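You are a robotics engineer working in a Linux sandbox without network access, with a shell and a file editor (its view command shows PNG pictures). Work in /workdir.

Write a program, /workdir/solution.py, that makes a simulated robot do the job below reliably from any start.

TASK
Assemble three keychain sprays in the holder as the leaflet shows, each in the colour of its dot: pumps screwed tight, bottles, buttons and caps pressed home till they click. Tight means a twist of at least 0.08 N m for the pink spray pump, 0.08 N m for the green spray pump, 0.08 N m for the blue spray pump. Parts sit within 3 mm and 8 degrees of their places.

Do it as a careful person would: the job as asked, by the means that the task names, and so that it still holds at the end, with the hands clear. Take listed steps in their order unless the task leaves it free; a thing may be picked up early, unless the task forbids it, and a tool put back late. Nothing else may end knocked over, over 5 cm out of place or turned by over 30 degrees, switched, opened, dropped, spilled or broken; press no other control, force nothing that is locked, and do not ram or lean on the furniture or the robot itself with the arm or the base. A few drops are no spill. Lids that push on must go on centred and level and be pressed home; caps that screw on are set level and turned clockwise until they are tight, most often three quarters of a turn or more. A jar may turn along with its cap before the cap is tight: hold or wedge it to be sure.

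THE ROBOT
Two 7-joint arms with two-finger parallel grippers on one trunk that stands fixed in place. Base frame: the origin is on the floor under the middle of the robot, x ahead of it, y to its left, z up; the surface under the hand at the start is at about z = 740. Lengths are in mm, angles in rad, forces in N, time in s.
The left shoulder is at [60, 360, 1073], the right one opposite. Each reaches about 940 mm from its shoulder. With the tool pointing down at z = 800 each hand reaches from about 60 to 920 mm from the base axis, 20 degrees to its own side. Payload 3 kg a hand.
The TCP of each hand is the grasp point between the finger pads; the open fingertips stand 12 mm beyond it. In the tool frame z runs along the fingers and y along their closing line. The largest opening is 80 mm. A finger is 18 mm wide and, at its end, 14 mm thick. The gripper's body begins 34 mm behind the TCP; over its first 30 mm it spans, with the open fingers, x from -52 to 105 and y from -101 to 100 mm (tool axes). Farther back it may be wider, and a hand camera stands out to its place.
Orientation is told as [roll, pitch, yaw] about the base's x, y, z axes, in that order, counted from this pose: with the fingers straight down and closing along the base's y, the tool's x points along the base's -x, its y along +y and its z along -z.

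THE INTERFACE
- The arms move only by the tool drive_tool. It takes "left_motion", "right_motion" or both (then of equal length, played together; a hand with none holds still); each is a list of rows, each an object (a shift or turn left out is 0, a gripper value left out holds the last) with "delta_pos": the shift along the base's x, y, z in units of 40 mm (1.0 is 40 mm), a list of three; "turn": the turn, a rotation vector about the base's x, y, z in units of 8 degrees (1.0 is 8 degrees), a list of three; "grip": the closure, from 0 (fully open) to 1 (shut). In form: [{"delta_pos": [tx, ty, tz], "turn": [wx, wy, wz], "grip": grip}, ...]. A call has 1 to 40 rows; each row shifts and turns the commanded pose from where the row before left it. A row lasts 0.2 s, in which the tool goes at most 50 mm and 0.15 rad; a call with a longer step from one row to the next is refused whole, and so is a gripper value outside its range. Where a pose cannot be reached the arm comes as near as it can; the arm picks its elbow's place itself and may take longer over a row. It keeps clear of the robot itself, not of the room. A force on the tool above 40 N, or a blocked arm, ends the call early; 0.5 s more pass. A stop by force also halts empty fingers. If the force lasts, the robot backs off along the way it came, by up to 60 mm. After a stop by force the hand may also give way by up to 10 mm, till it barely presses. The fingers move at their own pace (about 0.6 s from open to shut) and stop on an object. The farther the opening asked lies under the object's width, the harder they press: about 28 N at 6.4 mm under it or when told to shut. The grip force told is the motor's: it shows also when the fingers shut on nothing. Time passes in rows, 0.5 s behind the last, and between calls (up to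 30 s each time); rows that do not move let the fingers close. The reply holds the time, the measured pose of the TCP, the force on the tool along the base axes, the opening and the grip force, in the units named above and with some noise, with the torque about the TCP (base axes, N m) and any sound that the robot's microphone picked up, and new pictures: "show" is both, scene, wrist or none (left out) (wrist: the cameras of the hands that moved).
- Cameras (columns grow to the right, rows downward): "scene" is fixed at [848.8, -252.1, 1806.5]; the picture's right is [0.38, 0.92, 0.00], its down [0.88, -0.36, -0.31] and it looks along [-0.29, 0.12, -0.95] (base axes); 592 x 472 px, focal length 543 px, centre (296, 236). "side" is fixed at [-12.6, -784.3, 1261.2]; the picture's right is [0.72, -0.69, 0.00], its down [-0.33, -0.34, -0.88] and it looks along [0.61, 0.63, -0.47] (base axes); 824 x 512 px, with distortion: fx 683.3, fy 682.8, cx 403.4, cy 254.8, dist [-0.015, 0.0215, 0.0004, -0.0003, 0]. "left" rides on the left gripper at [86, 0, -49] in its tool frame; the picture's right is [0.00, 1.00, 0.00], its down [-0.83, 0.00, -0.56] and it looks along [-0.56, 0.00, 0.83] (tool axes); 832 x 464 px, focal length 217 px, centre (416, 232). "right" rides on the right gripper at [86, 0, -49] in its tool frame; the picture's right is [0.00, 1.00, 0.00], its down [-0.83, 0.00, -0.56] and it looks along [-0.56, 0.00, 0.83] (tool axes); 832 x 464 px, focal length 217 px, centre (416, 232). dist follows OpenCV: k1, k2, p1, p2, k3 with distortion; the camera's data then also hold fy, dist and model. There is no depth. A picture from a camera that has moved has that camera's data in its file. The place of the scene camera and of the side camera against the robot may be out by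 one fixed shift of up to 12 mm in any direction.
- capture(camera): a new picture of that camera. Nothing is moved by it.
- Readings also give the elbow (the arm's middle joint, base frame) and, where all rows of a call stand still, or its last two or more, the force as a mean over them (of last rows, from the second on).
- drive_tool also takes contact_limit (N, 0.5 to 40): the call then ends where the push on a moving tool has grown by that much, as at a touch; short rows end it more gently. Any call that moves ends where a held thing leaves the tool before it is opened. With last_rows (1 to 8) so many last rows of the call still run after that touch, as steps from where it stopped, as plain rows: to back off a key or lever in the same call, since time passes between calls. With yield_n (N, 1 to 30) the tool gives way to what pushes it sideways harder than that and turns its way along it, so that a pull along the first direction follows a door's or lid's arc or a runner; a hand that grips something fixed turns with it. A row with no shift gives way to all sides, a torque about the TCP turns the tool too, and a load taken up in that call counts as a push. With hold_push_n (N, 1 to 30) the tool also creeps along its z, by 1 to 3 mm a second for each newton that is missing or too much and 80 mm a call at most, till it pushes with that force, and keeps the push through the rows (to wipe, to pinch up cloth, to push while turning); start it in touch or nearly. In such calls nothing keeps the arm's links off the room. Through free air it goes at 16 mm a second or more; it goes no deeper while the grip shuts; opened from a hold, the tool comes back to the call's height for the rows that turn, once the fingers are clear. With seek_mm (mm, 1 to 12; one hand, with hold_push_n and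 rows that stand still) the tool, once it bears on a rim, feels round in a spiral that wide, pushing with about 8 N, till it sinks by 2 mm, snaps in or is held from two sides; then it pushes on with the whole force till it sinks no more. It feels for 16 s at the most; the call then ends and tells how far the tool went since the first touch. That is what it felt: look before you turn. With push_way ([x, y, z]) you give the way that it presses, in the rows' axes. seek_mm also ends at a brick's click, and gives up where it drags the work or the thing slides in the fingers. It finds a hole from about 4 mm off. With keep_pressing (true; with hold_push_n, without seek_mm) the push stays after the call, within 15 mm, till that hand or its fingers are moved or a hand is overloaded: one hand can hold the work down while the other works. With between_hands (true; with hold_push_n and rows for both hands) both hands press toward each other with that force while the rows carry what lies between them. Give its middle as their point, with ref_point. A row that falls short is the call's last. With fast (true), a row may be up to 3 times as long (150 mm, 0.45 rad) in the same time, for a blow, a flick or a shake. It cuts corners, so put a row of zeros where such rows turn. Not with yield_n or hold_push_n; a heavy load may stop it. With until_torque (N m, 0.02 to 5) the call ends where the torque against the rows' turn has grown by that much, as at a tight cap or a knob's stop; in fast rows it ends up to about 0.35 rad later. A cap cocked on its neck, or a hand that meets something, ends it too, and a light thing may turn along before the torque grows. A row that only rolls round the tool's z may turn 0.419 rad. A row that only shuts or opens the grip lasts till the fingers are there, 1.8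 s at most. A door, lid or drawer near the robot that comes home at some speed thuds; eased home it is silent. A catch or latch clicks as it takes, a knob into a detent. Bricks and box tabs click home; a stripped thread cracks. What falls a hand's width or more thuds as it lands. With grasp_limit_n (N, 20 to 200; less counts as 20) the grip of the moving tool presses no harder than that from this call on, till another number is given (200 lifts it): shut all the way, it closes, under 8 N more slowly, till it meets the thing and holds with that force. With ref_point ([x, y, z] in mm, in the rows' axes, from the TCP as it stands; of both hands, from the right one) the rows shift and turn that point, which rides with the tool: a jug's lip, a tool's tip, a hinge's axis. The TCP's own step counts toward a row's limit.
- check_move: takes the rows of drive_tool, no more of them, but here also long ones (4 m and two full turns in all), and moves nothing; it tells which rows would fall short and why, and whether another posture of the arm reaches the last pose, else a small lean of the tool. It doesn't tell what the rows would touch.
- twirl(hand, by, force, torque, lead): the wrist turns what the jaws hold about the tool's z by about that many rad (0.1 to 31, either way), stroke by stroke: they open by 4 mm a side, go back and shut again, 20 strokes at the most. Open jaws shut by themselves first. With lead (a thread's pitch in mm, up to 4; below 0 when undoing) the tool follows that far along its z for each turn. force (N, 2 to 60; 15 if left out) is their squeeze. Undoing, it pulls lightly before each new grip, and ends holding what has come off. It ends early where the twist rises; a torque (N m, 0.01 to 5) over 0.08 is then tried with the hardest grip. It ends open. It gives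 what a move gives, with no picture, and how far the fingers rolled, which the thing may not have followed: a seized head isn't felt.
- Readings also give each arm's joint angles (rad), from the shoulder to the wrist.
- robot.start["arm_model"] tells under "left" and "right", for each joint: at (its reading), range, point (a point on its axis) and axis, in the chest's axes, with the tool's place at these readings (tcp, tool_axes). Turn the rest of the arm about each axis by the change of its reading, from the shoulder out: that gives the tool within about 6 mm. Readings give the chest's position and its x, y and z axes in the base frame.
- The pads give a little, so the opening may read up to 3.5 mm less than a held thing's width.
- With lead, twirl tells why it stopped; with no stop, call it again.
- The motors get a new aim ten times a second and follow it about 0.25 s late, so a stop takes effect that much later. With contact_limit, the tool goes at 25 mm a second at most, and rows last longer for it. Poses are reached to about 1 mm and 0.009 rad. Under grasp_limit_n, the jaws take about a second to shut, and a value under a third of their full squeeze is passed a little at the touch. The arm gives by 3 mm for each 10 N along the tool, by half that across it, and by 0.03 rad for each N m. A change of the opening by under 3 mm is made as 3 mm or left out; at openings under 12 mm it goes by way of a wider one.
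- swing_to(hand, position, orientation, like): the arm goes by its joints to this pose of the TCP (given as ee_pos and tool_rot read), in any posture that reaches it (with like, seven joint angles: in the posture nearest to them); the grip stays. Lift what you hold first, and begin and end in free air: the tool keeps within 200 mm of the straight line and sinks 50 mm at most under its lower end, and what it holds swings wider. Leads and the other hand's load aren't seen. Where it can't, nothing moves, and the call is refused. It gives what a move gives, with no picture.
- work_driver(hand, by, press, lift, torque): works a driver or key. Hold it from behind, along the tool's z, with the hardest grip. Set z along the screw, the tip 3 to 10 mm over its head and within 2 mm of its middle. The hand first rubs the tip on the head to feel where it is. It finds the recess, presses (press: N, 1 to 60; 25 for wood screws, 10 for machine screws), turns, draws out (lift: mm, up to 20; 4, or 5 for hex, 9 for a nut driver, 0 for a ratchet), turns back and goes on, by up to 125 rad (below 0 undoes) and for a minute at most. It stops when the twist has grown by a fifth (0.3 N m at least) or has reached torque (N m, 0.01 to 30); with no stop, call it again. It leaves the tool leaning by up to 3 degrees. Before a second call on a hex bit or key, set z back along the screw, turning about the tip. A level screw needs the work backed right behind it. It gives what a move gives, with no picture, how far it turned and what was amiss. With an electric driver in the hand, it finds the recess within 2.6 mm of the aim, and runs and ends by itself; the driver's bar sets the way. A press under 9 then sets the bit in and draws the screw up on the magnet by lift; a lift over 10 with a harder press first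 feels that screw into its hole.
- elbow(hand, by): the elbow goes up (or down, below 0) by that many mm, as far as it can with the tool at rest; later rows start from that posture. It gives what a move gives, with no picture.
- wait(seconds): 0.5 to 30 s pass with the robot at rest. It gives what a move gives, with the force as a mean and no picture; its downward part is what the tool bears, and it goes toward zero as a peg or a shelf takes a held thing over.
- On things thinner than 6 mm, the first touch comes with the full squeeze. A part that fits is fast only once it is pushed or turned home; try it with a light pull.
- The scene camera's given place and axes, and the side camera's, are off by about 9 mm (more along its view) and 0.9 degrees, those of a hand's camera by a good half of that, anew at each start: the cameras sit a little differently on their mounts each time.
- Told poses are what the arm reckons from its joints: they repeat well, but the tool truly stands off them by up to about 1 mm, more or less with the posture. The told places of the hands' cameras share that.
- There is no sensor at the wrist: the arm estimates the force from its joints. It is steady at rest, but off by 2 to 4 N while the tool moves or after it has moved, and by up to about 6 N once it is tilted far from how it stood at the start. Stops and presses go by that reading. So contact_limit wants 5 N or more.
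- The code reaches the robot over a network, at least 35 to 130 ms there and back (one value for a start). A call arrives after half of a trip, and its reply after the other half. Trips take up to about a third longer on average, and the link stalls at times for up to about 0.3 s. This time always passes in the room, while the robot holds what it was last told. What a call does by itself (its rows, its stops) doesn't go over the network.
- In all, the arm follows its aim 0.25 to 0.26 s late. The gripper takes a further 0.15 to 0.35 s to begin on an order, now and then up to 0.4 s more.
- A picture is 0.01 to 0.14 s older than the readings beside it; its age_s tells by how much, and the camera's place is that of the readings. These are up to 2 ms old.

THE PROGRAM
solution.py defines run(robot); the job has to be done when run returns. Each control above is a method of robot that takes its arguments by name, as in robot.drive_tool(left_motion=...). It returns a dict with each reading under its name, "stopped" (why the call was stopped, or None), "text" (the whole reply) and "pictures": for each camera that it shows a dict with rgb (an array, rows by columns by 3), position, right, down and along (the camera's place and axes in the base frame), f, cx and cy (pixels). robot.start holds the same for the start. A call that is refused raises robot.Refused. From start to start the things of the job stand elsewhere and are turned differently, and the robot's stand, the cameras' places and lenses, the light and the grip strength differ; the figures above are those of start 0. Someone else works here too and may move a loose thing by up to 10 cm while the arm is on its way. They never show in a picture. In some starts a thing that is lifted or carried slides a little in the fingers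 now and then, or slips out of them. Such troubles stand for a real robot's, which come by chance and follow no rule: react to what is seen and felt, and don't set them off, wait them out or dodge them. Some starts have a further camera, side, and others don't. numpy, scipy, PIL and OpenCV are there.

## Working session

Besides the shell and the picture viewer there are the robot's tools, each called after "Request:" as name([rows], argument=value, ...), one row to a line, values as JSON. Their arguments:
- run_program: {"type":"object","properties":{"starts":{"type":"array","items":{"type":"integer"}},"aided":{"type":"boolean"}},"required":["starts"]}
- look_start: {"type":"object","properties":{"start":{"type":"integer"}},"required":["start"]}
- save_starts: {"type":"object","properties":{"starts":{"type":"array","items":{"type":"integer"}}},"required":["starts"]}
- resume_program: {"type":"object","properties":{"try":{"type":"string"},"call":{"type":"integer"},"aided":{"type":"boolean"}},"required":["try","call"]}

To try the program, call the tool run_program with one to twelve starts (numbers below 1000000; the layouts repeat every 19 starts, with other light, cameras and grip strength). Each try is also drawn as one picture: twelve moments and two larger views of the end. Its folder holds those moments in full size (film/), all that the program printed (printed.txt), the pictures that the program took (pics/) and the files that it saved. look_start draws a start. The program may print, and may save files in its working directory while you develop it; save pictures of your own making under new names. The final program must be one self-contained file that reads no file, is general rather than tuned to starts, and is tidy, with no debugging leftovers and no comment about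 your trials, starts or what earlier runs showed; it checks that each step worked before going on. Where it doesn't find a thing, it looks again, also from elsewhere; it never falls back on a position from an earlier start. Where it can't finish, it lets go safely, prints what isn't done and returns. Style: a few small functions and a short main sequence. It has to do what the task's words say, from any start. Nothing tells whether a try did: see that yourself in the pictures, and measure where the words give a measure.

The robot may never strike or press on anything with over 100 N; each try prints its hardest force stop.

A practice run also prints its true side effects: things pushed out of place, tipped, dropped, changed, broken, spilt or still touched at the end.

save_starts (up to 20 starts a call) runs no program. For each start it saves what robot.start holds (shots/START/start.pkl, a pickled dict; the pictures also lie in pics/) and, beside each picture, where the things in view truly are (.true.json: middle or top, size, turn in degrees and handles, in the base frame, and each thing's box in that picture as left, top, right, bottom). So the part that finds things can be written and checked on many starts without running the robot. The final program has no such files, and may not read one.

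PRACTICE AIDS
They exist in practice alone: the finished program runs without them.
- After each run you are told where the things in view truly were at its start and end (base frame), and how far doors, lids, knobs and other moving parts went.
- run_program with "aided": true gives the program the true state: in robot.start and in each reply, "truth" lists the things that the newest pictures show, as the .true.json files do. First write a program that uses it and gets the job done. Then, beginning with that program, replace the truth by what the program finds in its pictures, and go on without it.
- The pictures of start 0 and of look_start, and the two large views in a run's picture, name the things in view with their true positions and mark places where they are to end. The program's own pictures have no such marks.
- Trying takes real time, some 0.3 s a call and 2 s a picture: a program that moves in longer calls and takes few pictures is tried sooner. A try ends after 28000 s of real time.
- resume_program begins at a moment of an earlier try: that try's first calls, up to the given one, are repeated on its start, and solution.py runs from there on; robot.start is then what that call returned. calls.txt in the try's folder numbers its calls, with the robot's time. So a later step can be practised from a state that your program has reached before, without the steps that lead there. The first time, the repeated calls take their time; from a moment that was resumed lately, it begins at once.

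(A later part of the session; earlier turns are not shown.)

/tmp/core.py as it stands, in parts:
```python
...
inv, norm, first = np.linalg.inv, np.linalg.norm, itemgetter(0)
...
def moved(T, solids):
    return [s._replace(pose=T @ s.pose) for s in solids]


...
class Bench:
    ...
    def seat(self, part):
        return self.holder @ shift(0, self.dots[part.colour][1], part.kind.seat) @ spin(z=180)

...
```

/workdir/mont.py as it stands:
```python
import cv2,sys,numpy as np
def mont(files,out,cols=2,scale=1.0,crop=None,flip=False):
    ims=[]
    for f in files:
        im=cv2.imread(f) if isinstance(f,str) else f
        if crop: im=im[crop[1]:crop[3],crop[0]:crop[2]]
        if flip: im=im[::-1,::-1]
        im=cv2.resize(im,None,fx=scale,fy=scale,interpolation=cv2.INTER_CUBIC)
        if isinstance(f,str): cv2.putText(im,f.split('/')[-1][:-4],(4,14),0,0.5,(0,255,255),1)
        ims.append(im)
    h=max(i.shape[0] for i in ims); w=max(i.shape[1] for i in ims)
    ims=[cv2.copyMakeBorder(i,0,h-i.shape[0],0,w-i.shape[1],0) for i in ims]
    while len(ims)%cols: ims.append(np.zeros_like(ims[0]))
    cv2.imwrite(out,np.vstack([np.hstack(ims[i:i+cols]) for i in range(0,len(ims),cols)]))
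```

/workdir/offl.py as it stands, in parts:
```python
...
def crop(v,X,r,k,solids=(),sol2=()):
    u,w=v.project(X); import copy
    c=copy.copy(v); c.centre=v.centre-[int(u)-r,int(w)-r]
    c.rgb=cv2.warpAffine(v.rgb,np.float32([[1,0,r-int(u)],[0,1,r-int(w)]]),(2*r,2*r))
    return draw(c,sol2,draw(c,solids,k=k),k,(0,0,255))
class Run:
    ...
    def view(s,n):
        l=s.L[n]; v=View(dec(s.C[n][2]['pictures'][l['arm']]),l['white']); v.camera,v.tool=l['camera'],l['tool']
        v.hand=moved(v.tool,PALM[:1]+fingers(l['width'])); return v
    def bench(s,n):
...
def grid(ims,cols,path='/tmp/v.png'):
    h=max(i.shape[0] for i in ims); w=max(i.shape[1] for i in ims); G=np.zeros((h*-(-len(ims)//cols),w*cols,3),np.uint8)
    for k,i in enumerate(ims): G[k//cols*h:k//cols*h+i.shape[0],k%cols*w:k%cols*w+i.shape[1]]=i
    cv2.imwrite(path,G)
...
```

```bash
cd /workdir && cat t_full.py dev_log.py mk.sh ev.sh cl.py; ./ev.sh 018_start99 0 2000 | uniq | head -120
```

```text
import sys as _sys
_run = run
_TN={'bumper':'bottle bumper','bottle':'mini bottle','collar':'key ring collar','pump':'spray pump','button':'spray button','cap':'dust cap'}
_TC={'bumper':[0,0,0],'bottle':[0,0,9.5],'collar':[12.5,0,0],'pump':[0,0,-25],'button':[0,0,0],'cap':[0,0,0]}
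_G={'truth':{}}
def _ev(*a):
    print(f"{_G['r'].n:4d} {_G['r'].t:6.0f}", *a, file=_G['ev'], flush=True)
def _f(v,n=1): return '['+' '.join(f'{x:.{n}f}' for x in np.ravel(v))+']'
def _err(p,T):
    t=_G['truth'].get(p.colour+' '+_TN[p.kind.name])
    if t is None or T is None: return ''
    s=f"err {_f(apply(T,_TC[p.kind.name])-t['centre'])} tilt {angle(T[:3,2],(0,0,1)):.0f}/{t.get('tilt')}"
    if p.kind.faces_dot: s+=f" yaw {np.degrees(np.arctan2(T[1,0],T[0,0])):.0f}/{t.get('yaw')}"
    return s
_put=Logged.put
def _put2(s,name,kw,r):
    for t in r.get('truth',[]): _G['truth'][t['name']]=t
    _put(s,name,kw,r)
    if name!='start' and 'text' in r:
        for l in r['text'].split('\n'):
            if 'heard' in l: _ev('      ',l)
        if r.get('stopped'): _ev('      stopped:',r['stopped'][:70])
Logged.put=_put2
_look=Arm.look
def _look2(arm):
    v=_look(arm); f=_sys._getframe(1); tags=[]; part=None
    while f and len(tags)<8:
        tags.append(f.f_code.co_name)
        if part is None and isinstance(f.f_locals.get('part'),Part): part=f.f_locals['part']
        f=f.f_back
    b=arm.bench
    _pickle.dump(dict(n=_G['r'].n,tags=tags,arm=arm.name,camera=v.camera,tool=v.tool,width=arm.width,white=arm.white,part=str(part),
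        holds={a.name:(str(a.part),a.hold,a.tool,a.width) for a in b.arms},poses={str(p):(p.pose,p.fitted) for p in b.parts},holder=b.holder,origin=b.origin,dots=b.dots,
        fix=arm.fix,bias=arm.bias,truth=dict(_G['truth'])),_G['lk']); _G['lk'].flush()
    return v
Arm.look=_look2
def _wrap(name,after):
    fn=globals()[name]
    def w(*a,**k):
        c=_time.process_time()
        r=fn(*a,**k)
        s=after(r,*a,**k)
        if s is not None: _ev(name,s,f'cpu {_time.process_time()-c:.1f}' if _time.process_time()-c>3 else '')
        return r
    w.__dict__=fn.__dict__
    globals()[name]=w
_wrap('survey',lambda r,b:'\n'+'\n'.join(f'         {p} {_f(p.pose[:3,3],0) if p.pose is not None else None} {_err(p,p.pose)}' for p in b.parts if not p.fitted))
_wrap('inspect',lambda r,arm,p:f'{p} {arm.name} {_err(p,p.pose)}')
_wrap('orient',lambda r,arm,p,v:f'{p} {r} views {len(v)} {_err(p,p.pose)}' if p.kind in (BUTTON,CAP,BUMPER) else None)
_wrap('take',lambda r,arm,p,g,v:f'{p} {arm.name} {g.use} cost {g.cost:.1f} w {arm.width:.1f}')
_mh=measure_hold
def measure_hold(arm,v):
    _G['h0']=arm.hold; return _mh(arm,v)
_wrap('measure_hold',lambda r,arm,v:f'{arm.part} {arm.name} slide {r:.1f} d(tool) {_f((inv(_G["h0"])@arm.hold)[:3,3])} {_f(turn_between(np.eye(4),inv(_G["h0"])@arm.hold))} {_err(arm.part,arm.tool@inv(arm.hold))}')
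_wrap('hand_over',lambda r,g:f'{r.part} to {r.name} w {r.width:.1f}')
_wrap('set_down',lambda r,arm:f'{arm.name}')
_wrap('lower',lambda r,arm,g,*a:f'{arm.part} over {r:.1f} F {_f(arm.reading("contact_force"))}')
_wrap('feel_in',lambda r,arm,g:f'{r} {_f((arm.tool-g)[:3,3])}')
_wrap('press',lambda r,arm,c,p:f'{r} F {_f(arm.reading("contact_force"))} z {arm.tool[2,3]:.1f}' if p else None)
_wrap('press_with_fingertips',lambda r,arm,p:f'{r}')
_wrap('screw_tight',lambda r,arm,p:f'{r} z {arm.tool[2,3]-p.pose[2,3]-8:.1f}')
_wrap('bearing',lambda r,arm,p:f'{p} {r:.1f} {_err(p,p.pose)}')
_wrap('fit_part',lambda r,arm:'DONE '+' '.join(f'{p} {_err(p,p.pose)}' for p in arm.bench.parts if p.fitted and not getattr(p,'_told',0) and not setattr(p,'_told',1)))
_init=Trouble.__init__
def _init2(s,*a):
    _init(s,*a); _ev('TROUBLE',*a)
Trouble.__init__=_init2
def run(robot):
    _G.update(r=Logged(robot),ev=open('events.txt','w'),lk=open('looks.pkl','wb'))
    try: _run(_G['r'])
    except Exception:
        _ev(_tb.format_exc()); print(_tb.format_exc()[-600:])
    print('calls',_G['r'].n,'t',_G['r'].t)

# ---------------------------------------------------------------- development harness
import pickle as _pickle, time as _time, traceback as _tb
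class Logged:
    def __init__(s, robot):
        s._r = robot; s.start = robot.start; s.Refused = robot.Refused; s.n = 0; s.t = 0
        s.f = open('calls.pkl', 'wb'); s.put('start', {}, robot.start)
    def put(s, name, kw, r):
        r = dict(r)
        if 'pictures' in r:
            r['pictures'] = {k: {**p, 'rgb': cv2.imencode('.png', np.asarray(p['rgb']), [cv2.IMWRITE_PNG_COMPRESSION, 1])[1]} for k, p in r['pictures'].items() if k != 'side'}
        _pickle.dump((name, kw, r), s.f); s.f.flush()
    def __getattr__(s, name):
        def call(**kw):
            s.n += 1
            if s.t > 2600: raise RuntimeError('dev time limit')
            try: r = getattr(s._r, name)(**kw)
            except s.Refused as e:
                s.put(name, kw, {'refused': str(e)}); raise
            s.put(name, kw, r); s.t = r.get('time_s', s.t)
            return r
        return call
#!/bin/sh
cat /workdir/src/*.py /workdir/dev_log.py "$@" > /workdir/solution.py
#!/bin/sh
# ev.sh run from to
grep -v '^         ' runs/$1/events.txt | grep -v 'stopped: stopped in row.*force on the tool changed' | grep -v -E 'press_home True|feel_in True| survey $' | awk -v a=${2:-0} -v b=${3:-99999} '$1>=a && $1<=b' | sed 's/  */ /g' | cut -c1-140
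from offl import *
C=load('runs/'+sys.argv[1])
for i in range(int(sys.argv[2]),int(sys.argv[3])+1):
    n,kw,r=C[i]
    h=kw.get('hand') or kw.get('camera') or ('left' if 'left_motion' in kw else 'right')
    if n=='capture': print(i,'capture',h); continue
    s=f"{i} {n[:5]} {h[0]}"
    if n=='swing_to': s+=f" to {np.round(kw['position'])} {np.degrees(kw['orientation']).round()}"
    elif n=='drive_tool':
        m=kw[h+'_motion']; s+=f" {len(m)}r "+(f"grip {80*(1-m[0]['grip']):.0f}" if 'grip' in m[0] else str((np.array(m[0].get('delta_pos',(0,0,0)))*40*len(m)).round(1)))+' '+' '.join(f'{k[:7]}={v}' for k,v in kw.items() if 'motion' not in k and k!='push_way')
    if 'refused' in r: print(s,'REF'); continue
    s+=f" -> {np.round(r[h+'_ee_pos'],1)} {np.degrees(r[h+'_tool_rot']).round()} F{np.round(r[h+'_contact_force'])} w{r[h+'_grip_width']:.1f}"
    if len(sys.argv)>4:
        t=[t for t in r.get('truth',[]) if all(w in t['name'] for w in sys.argv[4].split())]
        if t: s+=f" T{np.int_(t[0]['centre'])} t{t[0].get('tilt')} y{t[0].get('yaw')}"
    s+=' STOP'*bool(r['stopped'])+' '.join(l for l in r['text'].split('\n') if 'heard' in l)
    print(' '.join(s.split()).replace('. ',' ').replace('.]',']').replace('[ ','['))
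 36 63 inspect pink bumper left 
 46 78 take pink bumper left move cost 1.7 w 38.9 
 50 85 lower pink bumper over -0.5 F [1.2 -1.0 2.6] 
 52 87 set_down left 
 58 95 inspect blue bumper left 
 66 106 take blue bumper left move cost 3.8 w 47.7 
 70 112 lower blue bumper over 1.9 F [1.7 1.4 2.2] 
 72 114 set_down left 
 78 124 inspect blue bottle left 
 88 139 take blue bottle left move cost 1.8 w 33.4 
 94 152 lower blue bottle over 3.1 F [0.6 -0.6 1.5] 
 96 154 set_down left 
 106 174 inspect green button right 
 117 192 take green button right move cost 2.2 w 12.0 
 123 200 lower green button over -0.5 F [-1.1 -0.1 2.1] 
 125 202 set_down right 
 134 215 inspect blue button left 
 144 228 take blue button left move cost 1.0 w 12.2 
 148 235 lower blue button over -0.2 F [-0.9 0.3 3.8] 
 152 239 set_down left 
 160 251 inspect pink bumper left 
 160 251 orient pink bumper True views 2 
 169 263 take pink bumper left fit cost 0.2 w 38.6 
 171 265 measure_hold pink bumper left slide 1.2 d(tool) [0.0 0.0 0.0] [0.0 0.0 0.0] 
 174 270 lower pink bumper over 6.3 F [-1.5 -1.0 -0.4] 
 176 272 stopped: stopped in row 3 (left hand): it sank and bears again, or is held from
 179 277 fit_part DONE pink bumper 
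 185 286 inspect green bumper left 
 185 286 orient green bumper True views 2 
 193 296 take green bumper left fit cost 0.2 w 38.6 
 195 298 measure_hold green bumper left slide 1.1 d(tool) [0.0 0.0 0.0] [0.0 0.0 0.0] 
 198 302 lower green bumper over 7.1 F [0.1 -2.1 1.9] 
 202 306 fit_part DONE green bumper 
 213 320 inspect blue bumper left 
 213 320 orient blue bumper True views 2 
 221 330 take blue bumper left fit cost 0.2 w 38.6 
 223 332 measure_hold blue bumper left slide 0.7 d(tool) [0.0 0.0 0.0] [0.0 0.0 0.0] 
 226 336 lower blue bumper over 6.9 F [1.2 -0.4 3.0] 
 230 340 fit_part DONE blue bumper 
 236 349 inspect pink bottle left 
 246 365 take pink bottle left pass cost 2.8 w 32.8 
 254 379 measure_hold pink bottle left slide 2.0 d(tool) [-0.0 -0.4 0.8] [-0.0 0.9 -0.0] 
 262 392 hand_over pink bottle to right w 32.8 
 271 404 measure_hold pink bottle right slide 2.0 d(tool) [1.5 0.9 0.1] [0.0 0.3 -0.0] 
 274 410 lower pink bottle over 0.7 F [1.4 0.2 2.0] 
 276 411 heard: snap
 276 413 press True F [-3.0 -7.2 24.3] z 810.4 
 279 417 fit_part DONE pink bottle 
 287 428 inspect green bottle left 
 295 438 TROUBLE the fingers missed the green bottle
 298 442 heard: thud
 334 503 inspect green bottle left 
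 343 516 take green bottle left pass cost 2.4 w 32.8 
 351 526 measure_hold green bottle left slide 2.9 d(tool) [-0.3 -0.8 1.5] [-0.0 1.0 0.0] 
 359 540 hand_over green bottle to right w 32.8 
 363 546 TROUBLE the left arm has no free way
 368 552 TROUBLE the left arm has no free way
 375 560 TROUBLE the left arm has no free way
 375 560 TROUBLE the left arm finds no place to look from
 376 562 measure_hold green bottle right slide 2.2 d(tool) [0.0 0.0 0.0] [0.0 0.0 0.0] 
 379 566 lower green bottle over 1.1 F [-0.7 -0.4 1.9] 
 381 568 heard: snap
 381 570 press True F [-6.4 -7.6 25.3] z 813.0 
 384 574 fit_part DONE green bottle 
 391 585 inspect blue bottle left 
 400 599 take blue bottle left pass cost 2.2 w 32.5 
 408 610 measure_hold blue bottle left slide 1.1 d(tool) [-0.6 -0.4 -0.6] [-0.0 0.8 -0.0] 
 416 622 hand_over blue bottle to right w 32.8 
 425 635 measure_hold blue bottle right slide 0.9 d(tool) [-0.3 -0.3 -0.7] [0.0 0.3 -0.0] 
 428 640 lower blue bottle over 1.4 F [-0.9 0.0 2.0] 
 429 640 heard: snap
 429 642 press True F [-3.7 -3.3 17.5] z 812.3 
 432 645 fit_part DONE blue bottle 
 439 656 inspect pink collar left 
 448 669 take pink collar left fit cost 0.4 w 25.0 
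 450 671 measure_hold pink collar left slide 5.7 d(tool) [-0.1 -0.2 -0.4] [-0.0 -0.4 -8.1] 
 453 676 lower pink collar over -1.8 F [-0.9 -0.1 0.6] 
 459 680 bearing pink collar -1.0 
 460 682 fit_part DONE pink collar 
 467 691 inspect green collar left 
 476 704 take green collar left fit cost 0.4 w 25.0 
 479 706 measure_hold green collar left slide 0.7 d(tool) [0.0 0.0 0.0] [0.0 0.0 0.0] 
 482 712 lower green collar over -5.2 F [0.5 0.2 2.2] 
 485 714 TROUBLE the green collar is not on its seat
 524 781 inspect blue collar left 
 533 794 take blue collar left fit cost 0.4 w 25.0 
 536 797 measure_hold blue collar left slide 0.3 d(tool) [0.0 0.0 0.0] [0.0 0.0 0.0] 
 539 802 lower blue collar over -1.8 F [-0.1 -1.4 1.9] 
 545 807 bearing blue collar 0.0 
 546 808 fit_part DONE blue collar 
 546 808 TROUBLE the green collar was not found
 578 859 TROUBLE the green collar was not found
 608 913 TROUBLE the green collar was not found
 638 965 TROUBLE the green collar was not found
 668 1019 TROUBLE the green collar was not found
 698 1072 TROUBLE the green collar was not found
 728 1124 TROUBLE the green collar was not found
 758 1176 TROUBLE the green collar was not found
 788 1228 TROUBLE the green collar was not found
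 818 1279 TROUBLE the green collar was not found
 848 1332 TROUBLE the green collar was not found
 878 1382 TROUBLE the green collar was not found
 908 1433 TROUBLE the green collar was not found
 938 1486 TROUBLE the green collar was not found
 968 1540 TROUBLE the green collar was not found
 998 1593 TROUBLE the green collar was not found
1028 1646 TROUBLE the green collar was not found
1058 1700 TROUBLE the green collar was not found
```

```bash
cd /workdir && export OMP_NUM_THREADS=1 OPENBLAS_NUM_THREADS=1; python cl.py 018_start99 286 300; python cl.py 018_start99 359 386; python cl.py 018_start99 476 490; cat offl.py; ls runs/018_start99 runs/018_start99/film
```

```text
286 swing l to [407 505 821] [0 -0 -140] -> [407.2 505.7 820.9] [0 0 -140] F[0 -1 -0] w79.6
287 capture left
288 drive l 1r grip 48 grasp_l=200 -> [407.1 505.6 820.9] [0 0 -140] F[0 -1 -0] w47.7
289 swing l to [425 520 814] [-12 1 -114] -> [425.4 520.5 814.1] [-12 1 -114] F[-1 -3 -0] w47.7
290 capture left
291 drive l 1r [-2.6 0.8 -12.1] -> [422.9 520.2 801.6] [-12 1 -114] F[0 -2 1] w47.7
292 drive l 7r [-6.3 4.2 -31.9] contact=7 -> [415.8 524.7 769.5] [-12 1 -114] F[0 -1 3] w47.7
293 drive l 5r [0 0 -8] contact=6 -> [415.8 525.5 768.5] [-12 1 -114] F[0 -0 2] w47.7 STOP
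294 drive l 1r [0 0 1] -> [416.1 525.5 769.6] [-12 1 -114] F[0 -0 2] w47.7
295 drive l 1r grip 0 grasp_l=22 -> [416.1 525.4 769.5] [-13 1 -114] F[1 -0 2] w36.3
296 drive l 5r [11.8 -5.7 58.6] -> [428 519.5 828 ] [-13 1 -114] F[0 -4 -1] w36.3
297 swing l to [401 525 1041] [0 -0 0] -> [400.7 524.8 1040.5] [-0 -0 0] F[1 -1 -0] w36.3
298 drive l 1r grip 80 grasp_l=200 -> [400.9 524.9 1040.4] [0 -0 0] F[1 -0 -0] w79.8heard: thud
299 swing l to [484 415 968] [-0 -0 -0] -> [483.9 415.1 967.3] [0 0 0] F[1 -0 -1] w79.8
300 capture left
359 swing l to [401 525 1041] [0 -0 0] -> [400.8 525 1039.8] [-0 -0 0] F[1 -0 1] w44.7
360 swing r to [501 31 904] [25 -10 45] -> [500.8 30.8 904 ] [25 -10 45] F[-1 -0 1] w32.8
361 swing r to [540 106 868] [0 -0 90] -> [540 105 867.5] [-0 -0 90] F[-1 -2 -1] w33.0
362 capture right
363 drive l 1r grip 80 grasp_l=200 -> [400.7 524.7 1040.9] [-0 -0 0] F[1 -0 0] w79.8
364 swing l to [500 350 1017] [-13 -24 -15] -> [499.8 349.5 1017.5] [-13 -24 -15] F[-1 -0 1] w79.8
365 swing l to [485 234 970] [-12 -34 -19] -> [484.9 233.8 970.3] [-12 -34 -19] F[-1 2 0] w79.8
366 swing l to [361. 189. 898.] [ -0. -25. -25.] REF
367 swing l to [484 234 970] [-12 -34 -19] -> [483.9 233.6 969.9] [-12 -34 -19] F[-2 1 0] w79.8
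368 swing l to [361. 189. 898.] [ -0. -25. -25.] REF
369 swing l to [483 234 1047] [-12 -34 -19] -> [483.2 233.9 1047.4] [-12 -34 -19] F[-0 -0 1] w79.8
370 swing l to [ 396.  133. 1049.] [-10. -17. -14.] REF
371 swing l to [483 234 1047] [-12 -34 -19] -> [483.3 233.5 1047.1] [-12 -34 -19] F[-1 0 1] w79.8
372 swing l to [480 364 1044] [-8 -20 -14] -> [480.3 364.5 1044.5] [-8 -20 -14] F[1 -2 0] w79.8
373 swing l to [400 525 1040] [0 -0 0] -> [400.1 525.2 1040 ] [-0 -0 0] F[-0 -3 -1] w79.8
374 swing l to [434 318 1045] [10 -9 0] -> [433.6 317.5 1045 ] [10 -9 0] F[0 -0 1] w79.8
375 swing l to [ 341.  105. 1047.] [ -0. -25.   0.] REF
376 swing l to [401 525 1041] [0 -0 0] -> [400.7 525.5 1041.2] [-0 -0 0] F[1 -2 1] w79.8
377 swing r to [540 105 845] [0 -0 90] -> [539.5 105.2 844.8] [0 -0 90] F[-0 -1 1] w33.6
378 drive r 4r [0.3 0.2 -19.8] contact=6 -> [540 105.1 824.8] [0 -0 90] F[0 -1 1] w33.6
379 drive r 9r [-0.2 0.3 -16.8] contact=6 -> [540.4 105.2 814.1] [0 0 90] F[-1 -0 2] w33.6 STOP
380 drive r 6r [0 0 0] hold_pu=18 -> [541.3 105.5 813.4] [-0 0 90] F[-3 -4 17] w33.6
381 drive r 6r [0 0 0] hold_pu=24 -> [541.2 105.4 812.4] [0 0 90] F[-6 -8 25] w33.6heard: snap
382 drive r 1r grip 46 grasp_l=200 -> [541 105 812.7] [0 0 90] F[-0 -1 1] w45.6
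383 drive r 3r [0 0 50] -> [540.1 106.3 850 ] [0 0 90] F[0 -1 0] w45.6
384 capture right
385 swing r to [561 -200 1003] [1 -1 45] -> [561.2 -200 1002.9] [1 -1 45] F[-0 1 1] w45.6
386 swing r to [399 -415 1039] [0 -0 0] -> [398.9 -414.5 1039.2] [0 -0 -0] F[-1 0 2] w45.6
476 drive l 4r [0.8 -0 50.4] -> [456.9 310.5 833.9] [-0 0 0] F[-1 2 -1] w25.0
477 swing l to [456 311 877] [-0 0 0] -> [456 310.8 877.2] [-0 0 0] F[1 0 -2] w25.0
478 swing l to [542 106 890] [-0 0 -0] -> [541.9 105.2 890.3] [0 0 -0] F[1 -1 -1] w25.0
479 capture left
480 swing l to [542 106 867] [-0 -0 -0] -> [542.1 105.9 867.4] [0 0 -0] F[1 -1 1] w25.0
481 drive l 4r [-0.2 -0.2 -16.4] contact=6 -> [540.8 105.3 850.8] [-0 0 0] F[0 -0 2] w25.0
482 drive l 9r [1.1 0.4 -16.8] contact=6 -> [542.4 105.9 833.8] [0 -0 0] F[0 0 2] w25.0
483 drive l 1r grip 37 grasp_l=200 -> [542.4 105.9 833.8] [0 -0 0] F[1 0 2] w37.0
484 drive l 3r [0 0 50] -> [541.7 106.1 883 ] [0 -0 0] F[1 -2 -1] w37.0
485 capture left
486 drive l 5r [-0.4 -0.2 60 ] -> [541.3 105.7 943.6] [0 -0 0] F[-1 -1 -2] w37.0
487 swing l to [401 525 1041] [0 -0 0] -> [401.4 524.6 1041.1] [-0 0 -0] F[2 -1 0] w37.0
488 drive l 1r grip 80 grasp_l=200 -> [401.5 524.6 1040.7] [-0 0 -0] F[2 -2 -0] w79.8
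489 swing l to [438 345 963] [-0 -0 -0] -> [438.5 345.7 962.7] [-0 0 -0] F[1 -1 0] w79.8
490 capture left
import pickle,glob,sys,time,numpy as np,cv2,json
from mont import mont
np.set_printoptions(precision=2,suppress=True,linewidth=200)
SRC=''.join(open(f).read() for f in sorted(glob.glob('/workdir/src/*.py')))
open('/tmp/core.py','w').write(SRC)
exec(compile(SRC,'/tmp/core.py','exec'))
def load(d):
    out=[]
    with open(d+'/calls.pkl','rb') as f:
        while True:
            try: n,kw,r=pickle.load(f)
            except Exception: break
            out.append((n,kw,r))
    return out
def dec(p): return {**p,'rgb':cv2.imdecode(p['rgb'],1)} if p['rgb'].ndim<3 else p
class Fake:
    """kinematic stand-in"""
    class Refused(Exception): pass
    def __init__(s,start): s.start=start; s.st={**start,'text':''}; s.t=0; s.log=[]
    def swing_to(s,hand,position,orientation,like):
        dq=np.abs(np.array(like)-s.st[hand+'_joint angles']).max(); s.t+=dq/.65+.7
        s.log.append((hand,np.round(position),np.round(like,2),round(dq,2),s.st[('left' if hand=='right' else 'right')+'_joint angles']))
        s.st.update({hand+'_ee_pos':position,hand+'_tool_rot':orientation,hand+'_joint angles':like,'stopped':None}); return dict(s.st)
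    def capture(s,camera): return {'pictures':s.start['pictures']}
def truth_of(C):
    T={}
    for n,kw,r in C:
        for t in r.get('truth',[]): T[t['name']]=t
    return T
def survey_of(d):
    """bench with holder, and uncalibrated views per arm"""
    C=load(d); st=dict(C[0][2]); st['pictures']={k:dec(p) for k,p in st['pictures'].items()}
    f=Fake(st); b=Bench(f); find_holder(b); V={'left':[],'right':[]}
    for n,kw,r in C:
        if n=='capture':
            f.capture=lambda camera,r=r:{'pictures':{camera:dec(r['pictures'][camera])}}
            a=b.arms[kw['camera']=='right']; V[a.name].append(a.look())
            if len(V['right'])==6: break
    T=truth_of(C[:28]); H=np.array(T['blue key ring collar']['centre'])+[98,-275,5]
    return b,V,T,H
TN={'bumper':'bottle bumper','bottle':'mini bottle','collar':'key ring collar','pump':'spray pump','button':'spray button','cap':'dust cap'}
TC={'bumper':[0,0,0],'bottle':[0,0,9.5],'collar':[12.5,0,0],'pump':[0,0,-25],'button':[0,0,0],'cap':[0,0,0]}
def calibrated(d):
    b,V,T,H=survey_of(d)
    measure_holder(b,[V['left'],V['right']])
    return b,V['left']+V['right'],T,H
def report(p,T):
    if p.pose is None: return f'{p} MISSING'
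    t=T.get(p.colour+' '+TN[p.kind.name]); c=apply(p.pose,TC[p.kind.name]); tilt=angle(p.pose[:3,2],(0,0,1))
    e=c-t['centre'] if t else c
    return f'{str(p):13s} sh {getattr(p,"share",0):.2f} riv {getattr(p,"rival",0):.2f} flip {getattr(p,"flip",0):.2f} err {e.round(1)} tilt {tilt:.0f}/{t["tilt"] if t else "?"}'
def draw(v,solids,im=None,k=1,col=(0,255,255)):
    if im is None: im=cv2.resize(v.rgb[...,::-1],None,fx=k,fy=k,interpolation=cv2.INTER_CUBIC)
    for s in solids:
        X=corners(s)
        if apply(inv(v.camera),X)[:,2].min()<5: continue
        h=cv2.convexHull(np.float32((v.project(X)+.5)*k-.5)); cv2.polylines(im,[np.int32(np.clip(h,-9000,9000)*16)],True,col,1,cv2.LINE_AA,4)
    return im
def crop(v,X,r,k,solids=(),sol2=()):
    u,w=v.project(X); import copy
    c=copy.copy(v); c.centre=v.centre-[int(u)-r,int(w)-r]
    c.rgb=cv2.warpAffine(v.rgb,np.float32([[1,0,r-int(u)],[0,1,r-int(w)]]),(2*r,2*r))
    return draw(c,sol2,draw(c,solids,k=k),k,(0,0,255))
class Run:
    def __init__(s,d):
        s.d=d=d if d.startswith('runs') else 'runs/'+d; s.C=load(d); s.L={}
        with open(d+'/looks.pkl','rb') as f:
            while True:
                try: l=pickle.load(f)
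                except Exception: break
                s.L[l['n']]=l
    def view(s,n):
        l=s.L[n]; v=View(dec(s.C[n][2]['pictures'][l['arm']]),l['white']); v.camera,v.tool=l['camera'],l['tool']
        v.hand=moved(v.tool,PALM[:1]+fingers(l['width'])); return v
    def bench(s,n):
        l=s.L[n]; st=dict(s.C[0][2]); st['pictures']={k:dec(p) for k,p in st['pictures'].items()}
        for c in s.C[:n]: st.update({k:v for k,v in c[2].items() if k!='pictures'})
        b=Bench(Fake(dict(s.C[0][2],pictures=st['pictures']))); b.readings.update(st); b.robot.st.update(st); b.set_origin(l.get('origin',l['holder'])); b.set_holder(l['holder']); b.dots=l['dots']; b.P={str(p):p for p in b.parts}
        for p in b.parts: p.pose,p.fitted=l['poses'][str(p)]
        for a in b.arms:
            m=[x for x in s.L.values() if x['arm']==a.name and x['white'] is not None]
            if m: a.fix,a.bias,a.white=m[0]['fix'],m[0]['bias'],m[0]['white']
            a.part=b.P.get(l['holds'][a.name][0]); a.hold=l['holds'][a.name][1]
        return b
    def truth(s,n,name):
        c,k=name.split(); return s.L[n]['truth'].get(c+' '+TN[k])
    def find(s,tag,part=''): return [n for n,l in s.L.items() if tag in l['tags'] and part in l['part']]
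def grid(ims,cols,path='/tmp/v.png'):
    h=max(i.shape[0] for i in ims); w=max(i.shape[1] for i in ims); G=np.zeros((h*-(-len(ims)//cols),w*cols,3),np.uint8)
    for k,i in enumerate(ims): G[k//cols*h:k//cols*h+i.shape[0],k%cols*w:k%cols*w+i.shape[1]]=i
    cv2.imwrite(path,G)
def outl(v,part,r,k,labels=False):
    X=part.pose[:3,3]; im=crop(v,X,r,k); u,w=np.int_(v.project(X)); o=np.array([u-r,w-r])
    if labels:
        lab=cv2.warpAffine(np.uint8(v.labels==COLOURS.index(part.colour)),np.float32([[1,0,-o[0]],[0,1,-o[1]]]),(2*r,2*r))
        cs,_=cv2.findContours(cv2.resize(lab,None,fx=k,fy=k,interpolation=cv2.INTER_NEAREST),cv2.RETR_LIST,cv2.CHAIN_APPROX_NONE); cv2.drawContours(im,cs,-1,(255,255,255),1)
    _,px,_=outline(v,[apply(part.pose,sh) for sh in part.kind.shapes])
    for p in px: cv2.circle(im,tuple(np.int_((p-o+.5)*k-.5)),1,(0,255,255),-1)
    return im
runs/018_start99:
calls.pkl
calls.txt
events.txt
film
film.png
looks.pkl
pics
printed.txt
solution.py

runs/018_start99/film:
00_0s.png
01_45s.png
02_97s.png
03_158s.png
04_251s.png
05_392s.png
06_599s.png
07_738s.png
08_913s.png
09_1133s.png
10_1396s.png
11_1707s.png
```

```bash
cd /workdir && export OMP_NUM_THREADS=1 OPENBLAS_NUM_THREADS=1; cat > t50.py <<'E'
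from offl import *
R=Run(sys.argv[1]); ims=[]
for n in map(int,sys.argv[2:]):
    v=R.view(n); im=v.rgb[...,::-1].copy(); cv2.putText(im,str(n),(5,20),0,0.7,(0,255,255),2); ims.append(im)
grid(ims,2)
E
python t50.py 018_start99 290 362 384 479; grep -n capture runs/018_start99/calls.txt | sed -n 60,90p | cut -c1-60 | head -5
```

```text
310:310 462.2 s capture
312:312 464.2 s capture
316:316 468.9 s capture
318:318 470.8 s capture
320:320 473.0 s capture
```

View /tmp/v.png

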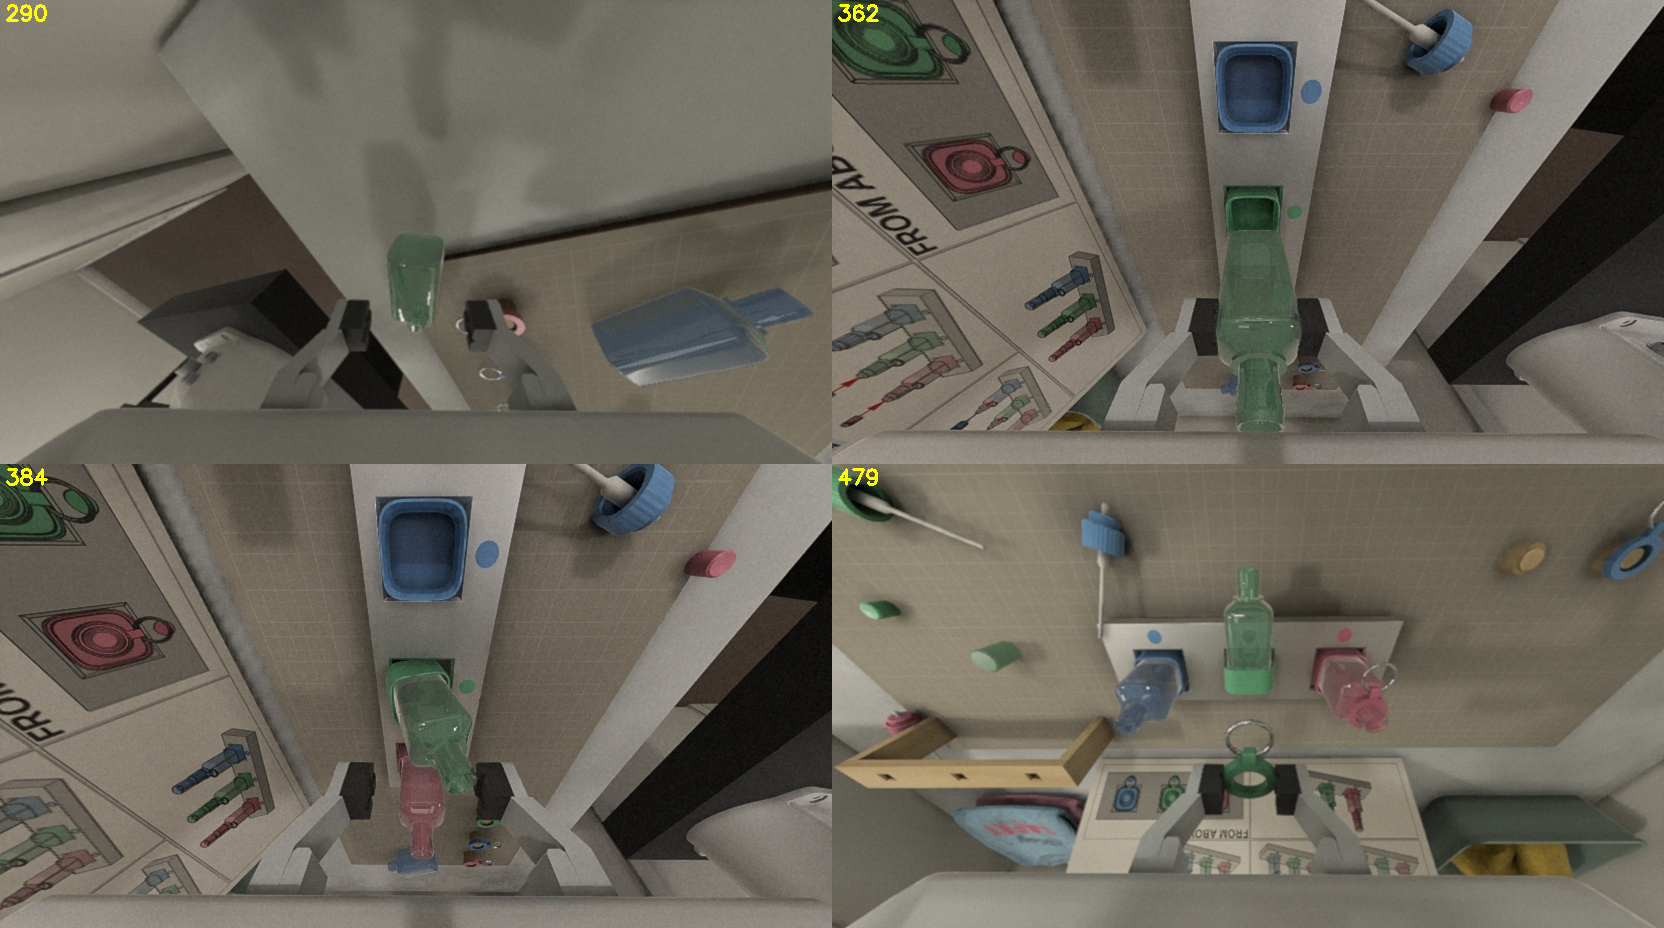

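```bash
cd /workdir && export OMP_NUM_THREADS=1 OPENBLAS_NUM_THREADS=1; python cl.py 018_start99 171 179;  python cl.py 018_start99 194 203; python cl.py 018_start99 224 230; cat > t51.py <<'E'
from offl import *
R=Run(sys.argv[1]); name=sys.argv[2]; ims=[]
for n in map(int,sys.argv[3:]):
    v=R.view(n); b=R.bench(n); p=b.P[name]; T=b.seat(p)
    k=max(2,int(norm(v.eye-T[:3,3])/35)); r=200//k
    im=crop(v,T[:3,3],r,k,moved(T,p.kind.solids)); cv2.putText(im,str(n),(5,20),0,0.7,(0,255,255),2); ims.append(im)
grid(ims,4)
E
python - <<'E'
from offl import *
R=Run('018_start99'); print([ (n,l['tags'][0]) for n,l in R.L.items() if 170<n<440 and l['tags'][0]!='view_from' or 299<n<330])
E
```

```text
171 capture left
172 swing l to [542 186 805] [0 -0 -90] -> [542.6 186.1 805.2] [0 -0 -90] F[-1 -1 1] w38.6
173 drive l 2r [-0.4 -0.5 -9 ] contact=6 -> [541.6 185.1 796.8] [-0 -0 -90] F[-2 -1 1] w38.6
174 drive l 9r [0.6 0.5 -17.6] contact=6 -> [541.9 185.2 790.5] [-0 -0 -90] F[-2 -1 -0] w38.6 STOP
175 drive l 6r [0 0 0] hold_pu=8 -> [542.1 185.3 790.1] [0 0 -90] F[-6 1 10] w38.6
176 drive l 3r [0 0 0] hold_pu=8 seek_mm=4 -> [541.2 185.7 783.4] [-0 0 -91] F[-2 0 1] w38.6 STOP
177 drive l 1r grip 51 grasp_l=200 -> [541.2 185.7 783.3] [-0 0 -91] F[-2 0 1] w50.6
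178 drive l 3r [0 0 50] -> [541.3 185.9 833.7] [-0 0 -91] F[-0 -1 -1] w50.6
179 capture left
194 swing l to [541 105 827] [-0 -0 -0] -> [541.4 104.9 827.2] [0 0 -0] F[1 0 1] w38.6
195 capture left
196 swing l to [541 106 804] [-0 -0 -0] -> [541 105.5 804.4] [0 0 -0] F[0 0 0] w38.6
197 drive l 2r [0.1 0 -9.4] contact=6 -> [540.9 105.8 794.2] [0 0 0] F[0 -2 2] w38.6
198 drive l 9r [0.2 -0.3 -16.2] contact=6 -> [541.1 106.2 790.1] [0 0 0] F[0 -2 2] w38.6 STOP
199 drive l 6r [0 0 0] hold_pu=8 -> [540.8 105.7 785.4] [0 0 0] F[1 -2 2] w38.6
200 drive l 1r grip 51 grasp_l=200 -> [540.8 105.7 785.4] [0 0 0] F[1 -2 2] w50.6
201 drive l 3r [0 0 50] -> [541 105.9 836.1] [0 0 0] F[0 0 2] w50.6
202 capture left
203 drive l 1r grip 80 grasp_l=200 -> [541.2 105.8 836 ] [0 0 0] F[0 0 2] w79.8
224 swing l to [542 25 804] [-0 -0 -0] -> [541.5 25.6 804.5] [-0 0 -0] F[1 -0 2] w38.6
225 drive l 2r [0.4 -0.3 -9.2] contact=6 -> [542.3 25.4 794.9] [-0 0 0] F[1 -0 2] w38.6
226 drive l 9r [-0.4 -0.1 -16.6] contact=6 -> [542.3 25.1 790.2] [-0 0 0] F[1 -0 3] w38.6 STOP
227 drive l 6r [0 0 0] hold_pu=8 -> [542.4 25.4 785.5] [-0 0 0] F[2 -1 2] w38.6
228 drive l 1r grip 51 grasp_l=200 -> [542.4 25.3 785.5] [0 0 0] F[2 -0 1] w50.6
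229 drive l 3r [0 0 50] -> [541.9 25.3 834.7] [0 0 0] F[1 -1 -2] w50.6
230 capture left
[(171, 'put_on'), (179, 'check_seat'), (188, 'take'), (195, 'put_on'), (202, 'check_seat'), (216, 'take'), (223, 'put_on'), (230, 'check_seat'), (241, 'take'), (253, 'hand_over'), (254, 'hand_over'), (265, 'put_on'), (279, 'check_seat'), (290, 'take'), (300, 'view_from'), (302, 'view_from'), (304, 'view_from'), (308, 'view_from'), (310, 'view_from'), (312, 'view_from'), (316, 'view_from'), (318, 'view_from'), (320, 'view_from'), (324, 'view_from'), (326, 'view_from'), (328, 'view_from'), (338, 'take'), (350, 'hand_over'), (351, 'hand_over'), (362, 'put_on'), (384, 'check_seat'), (395, 'take'), (407, 'hand_over'), (408, 'hand_over'), (419, 'put_on'), (432, 'check_seat')]
```

```bash
cd /workdir && export OMP_NUM_THREADS=1 OPENBLAS_NUM_THREADS=1; python t51.py 018_start99 "green bumper" 202 223 230 302 304 318 320 362 384 419 432 265
```

```text
(no output)
```

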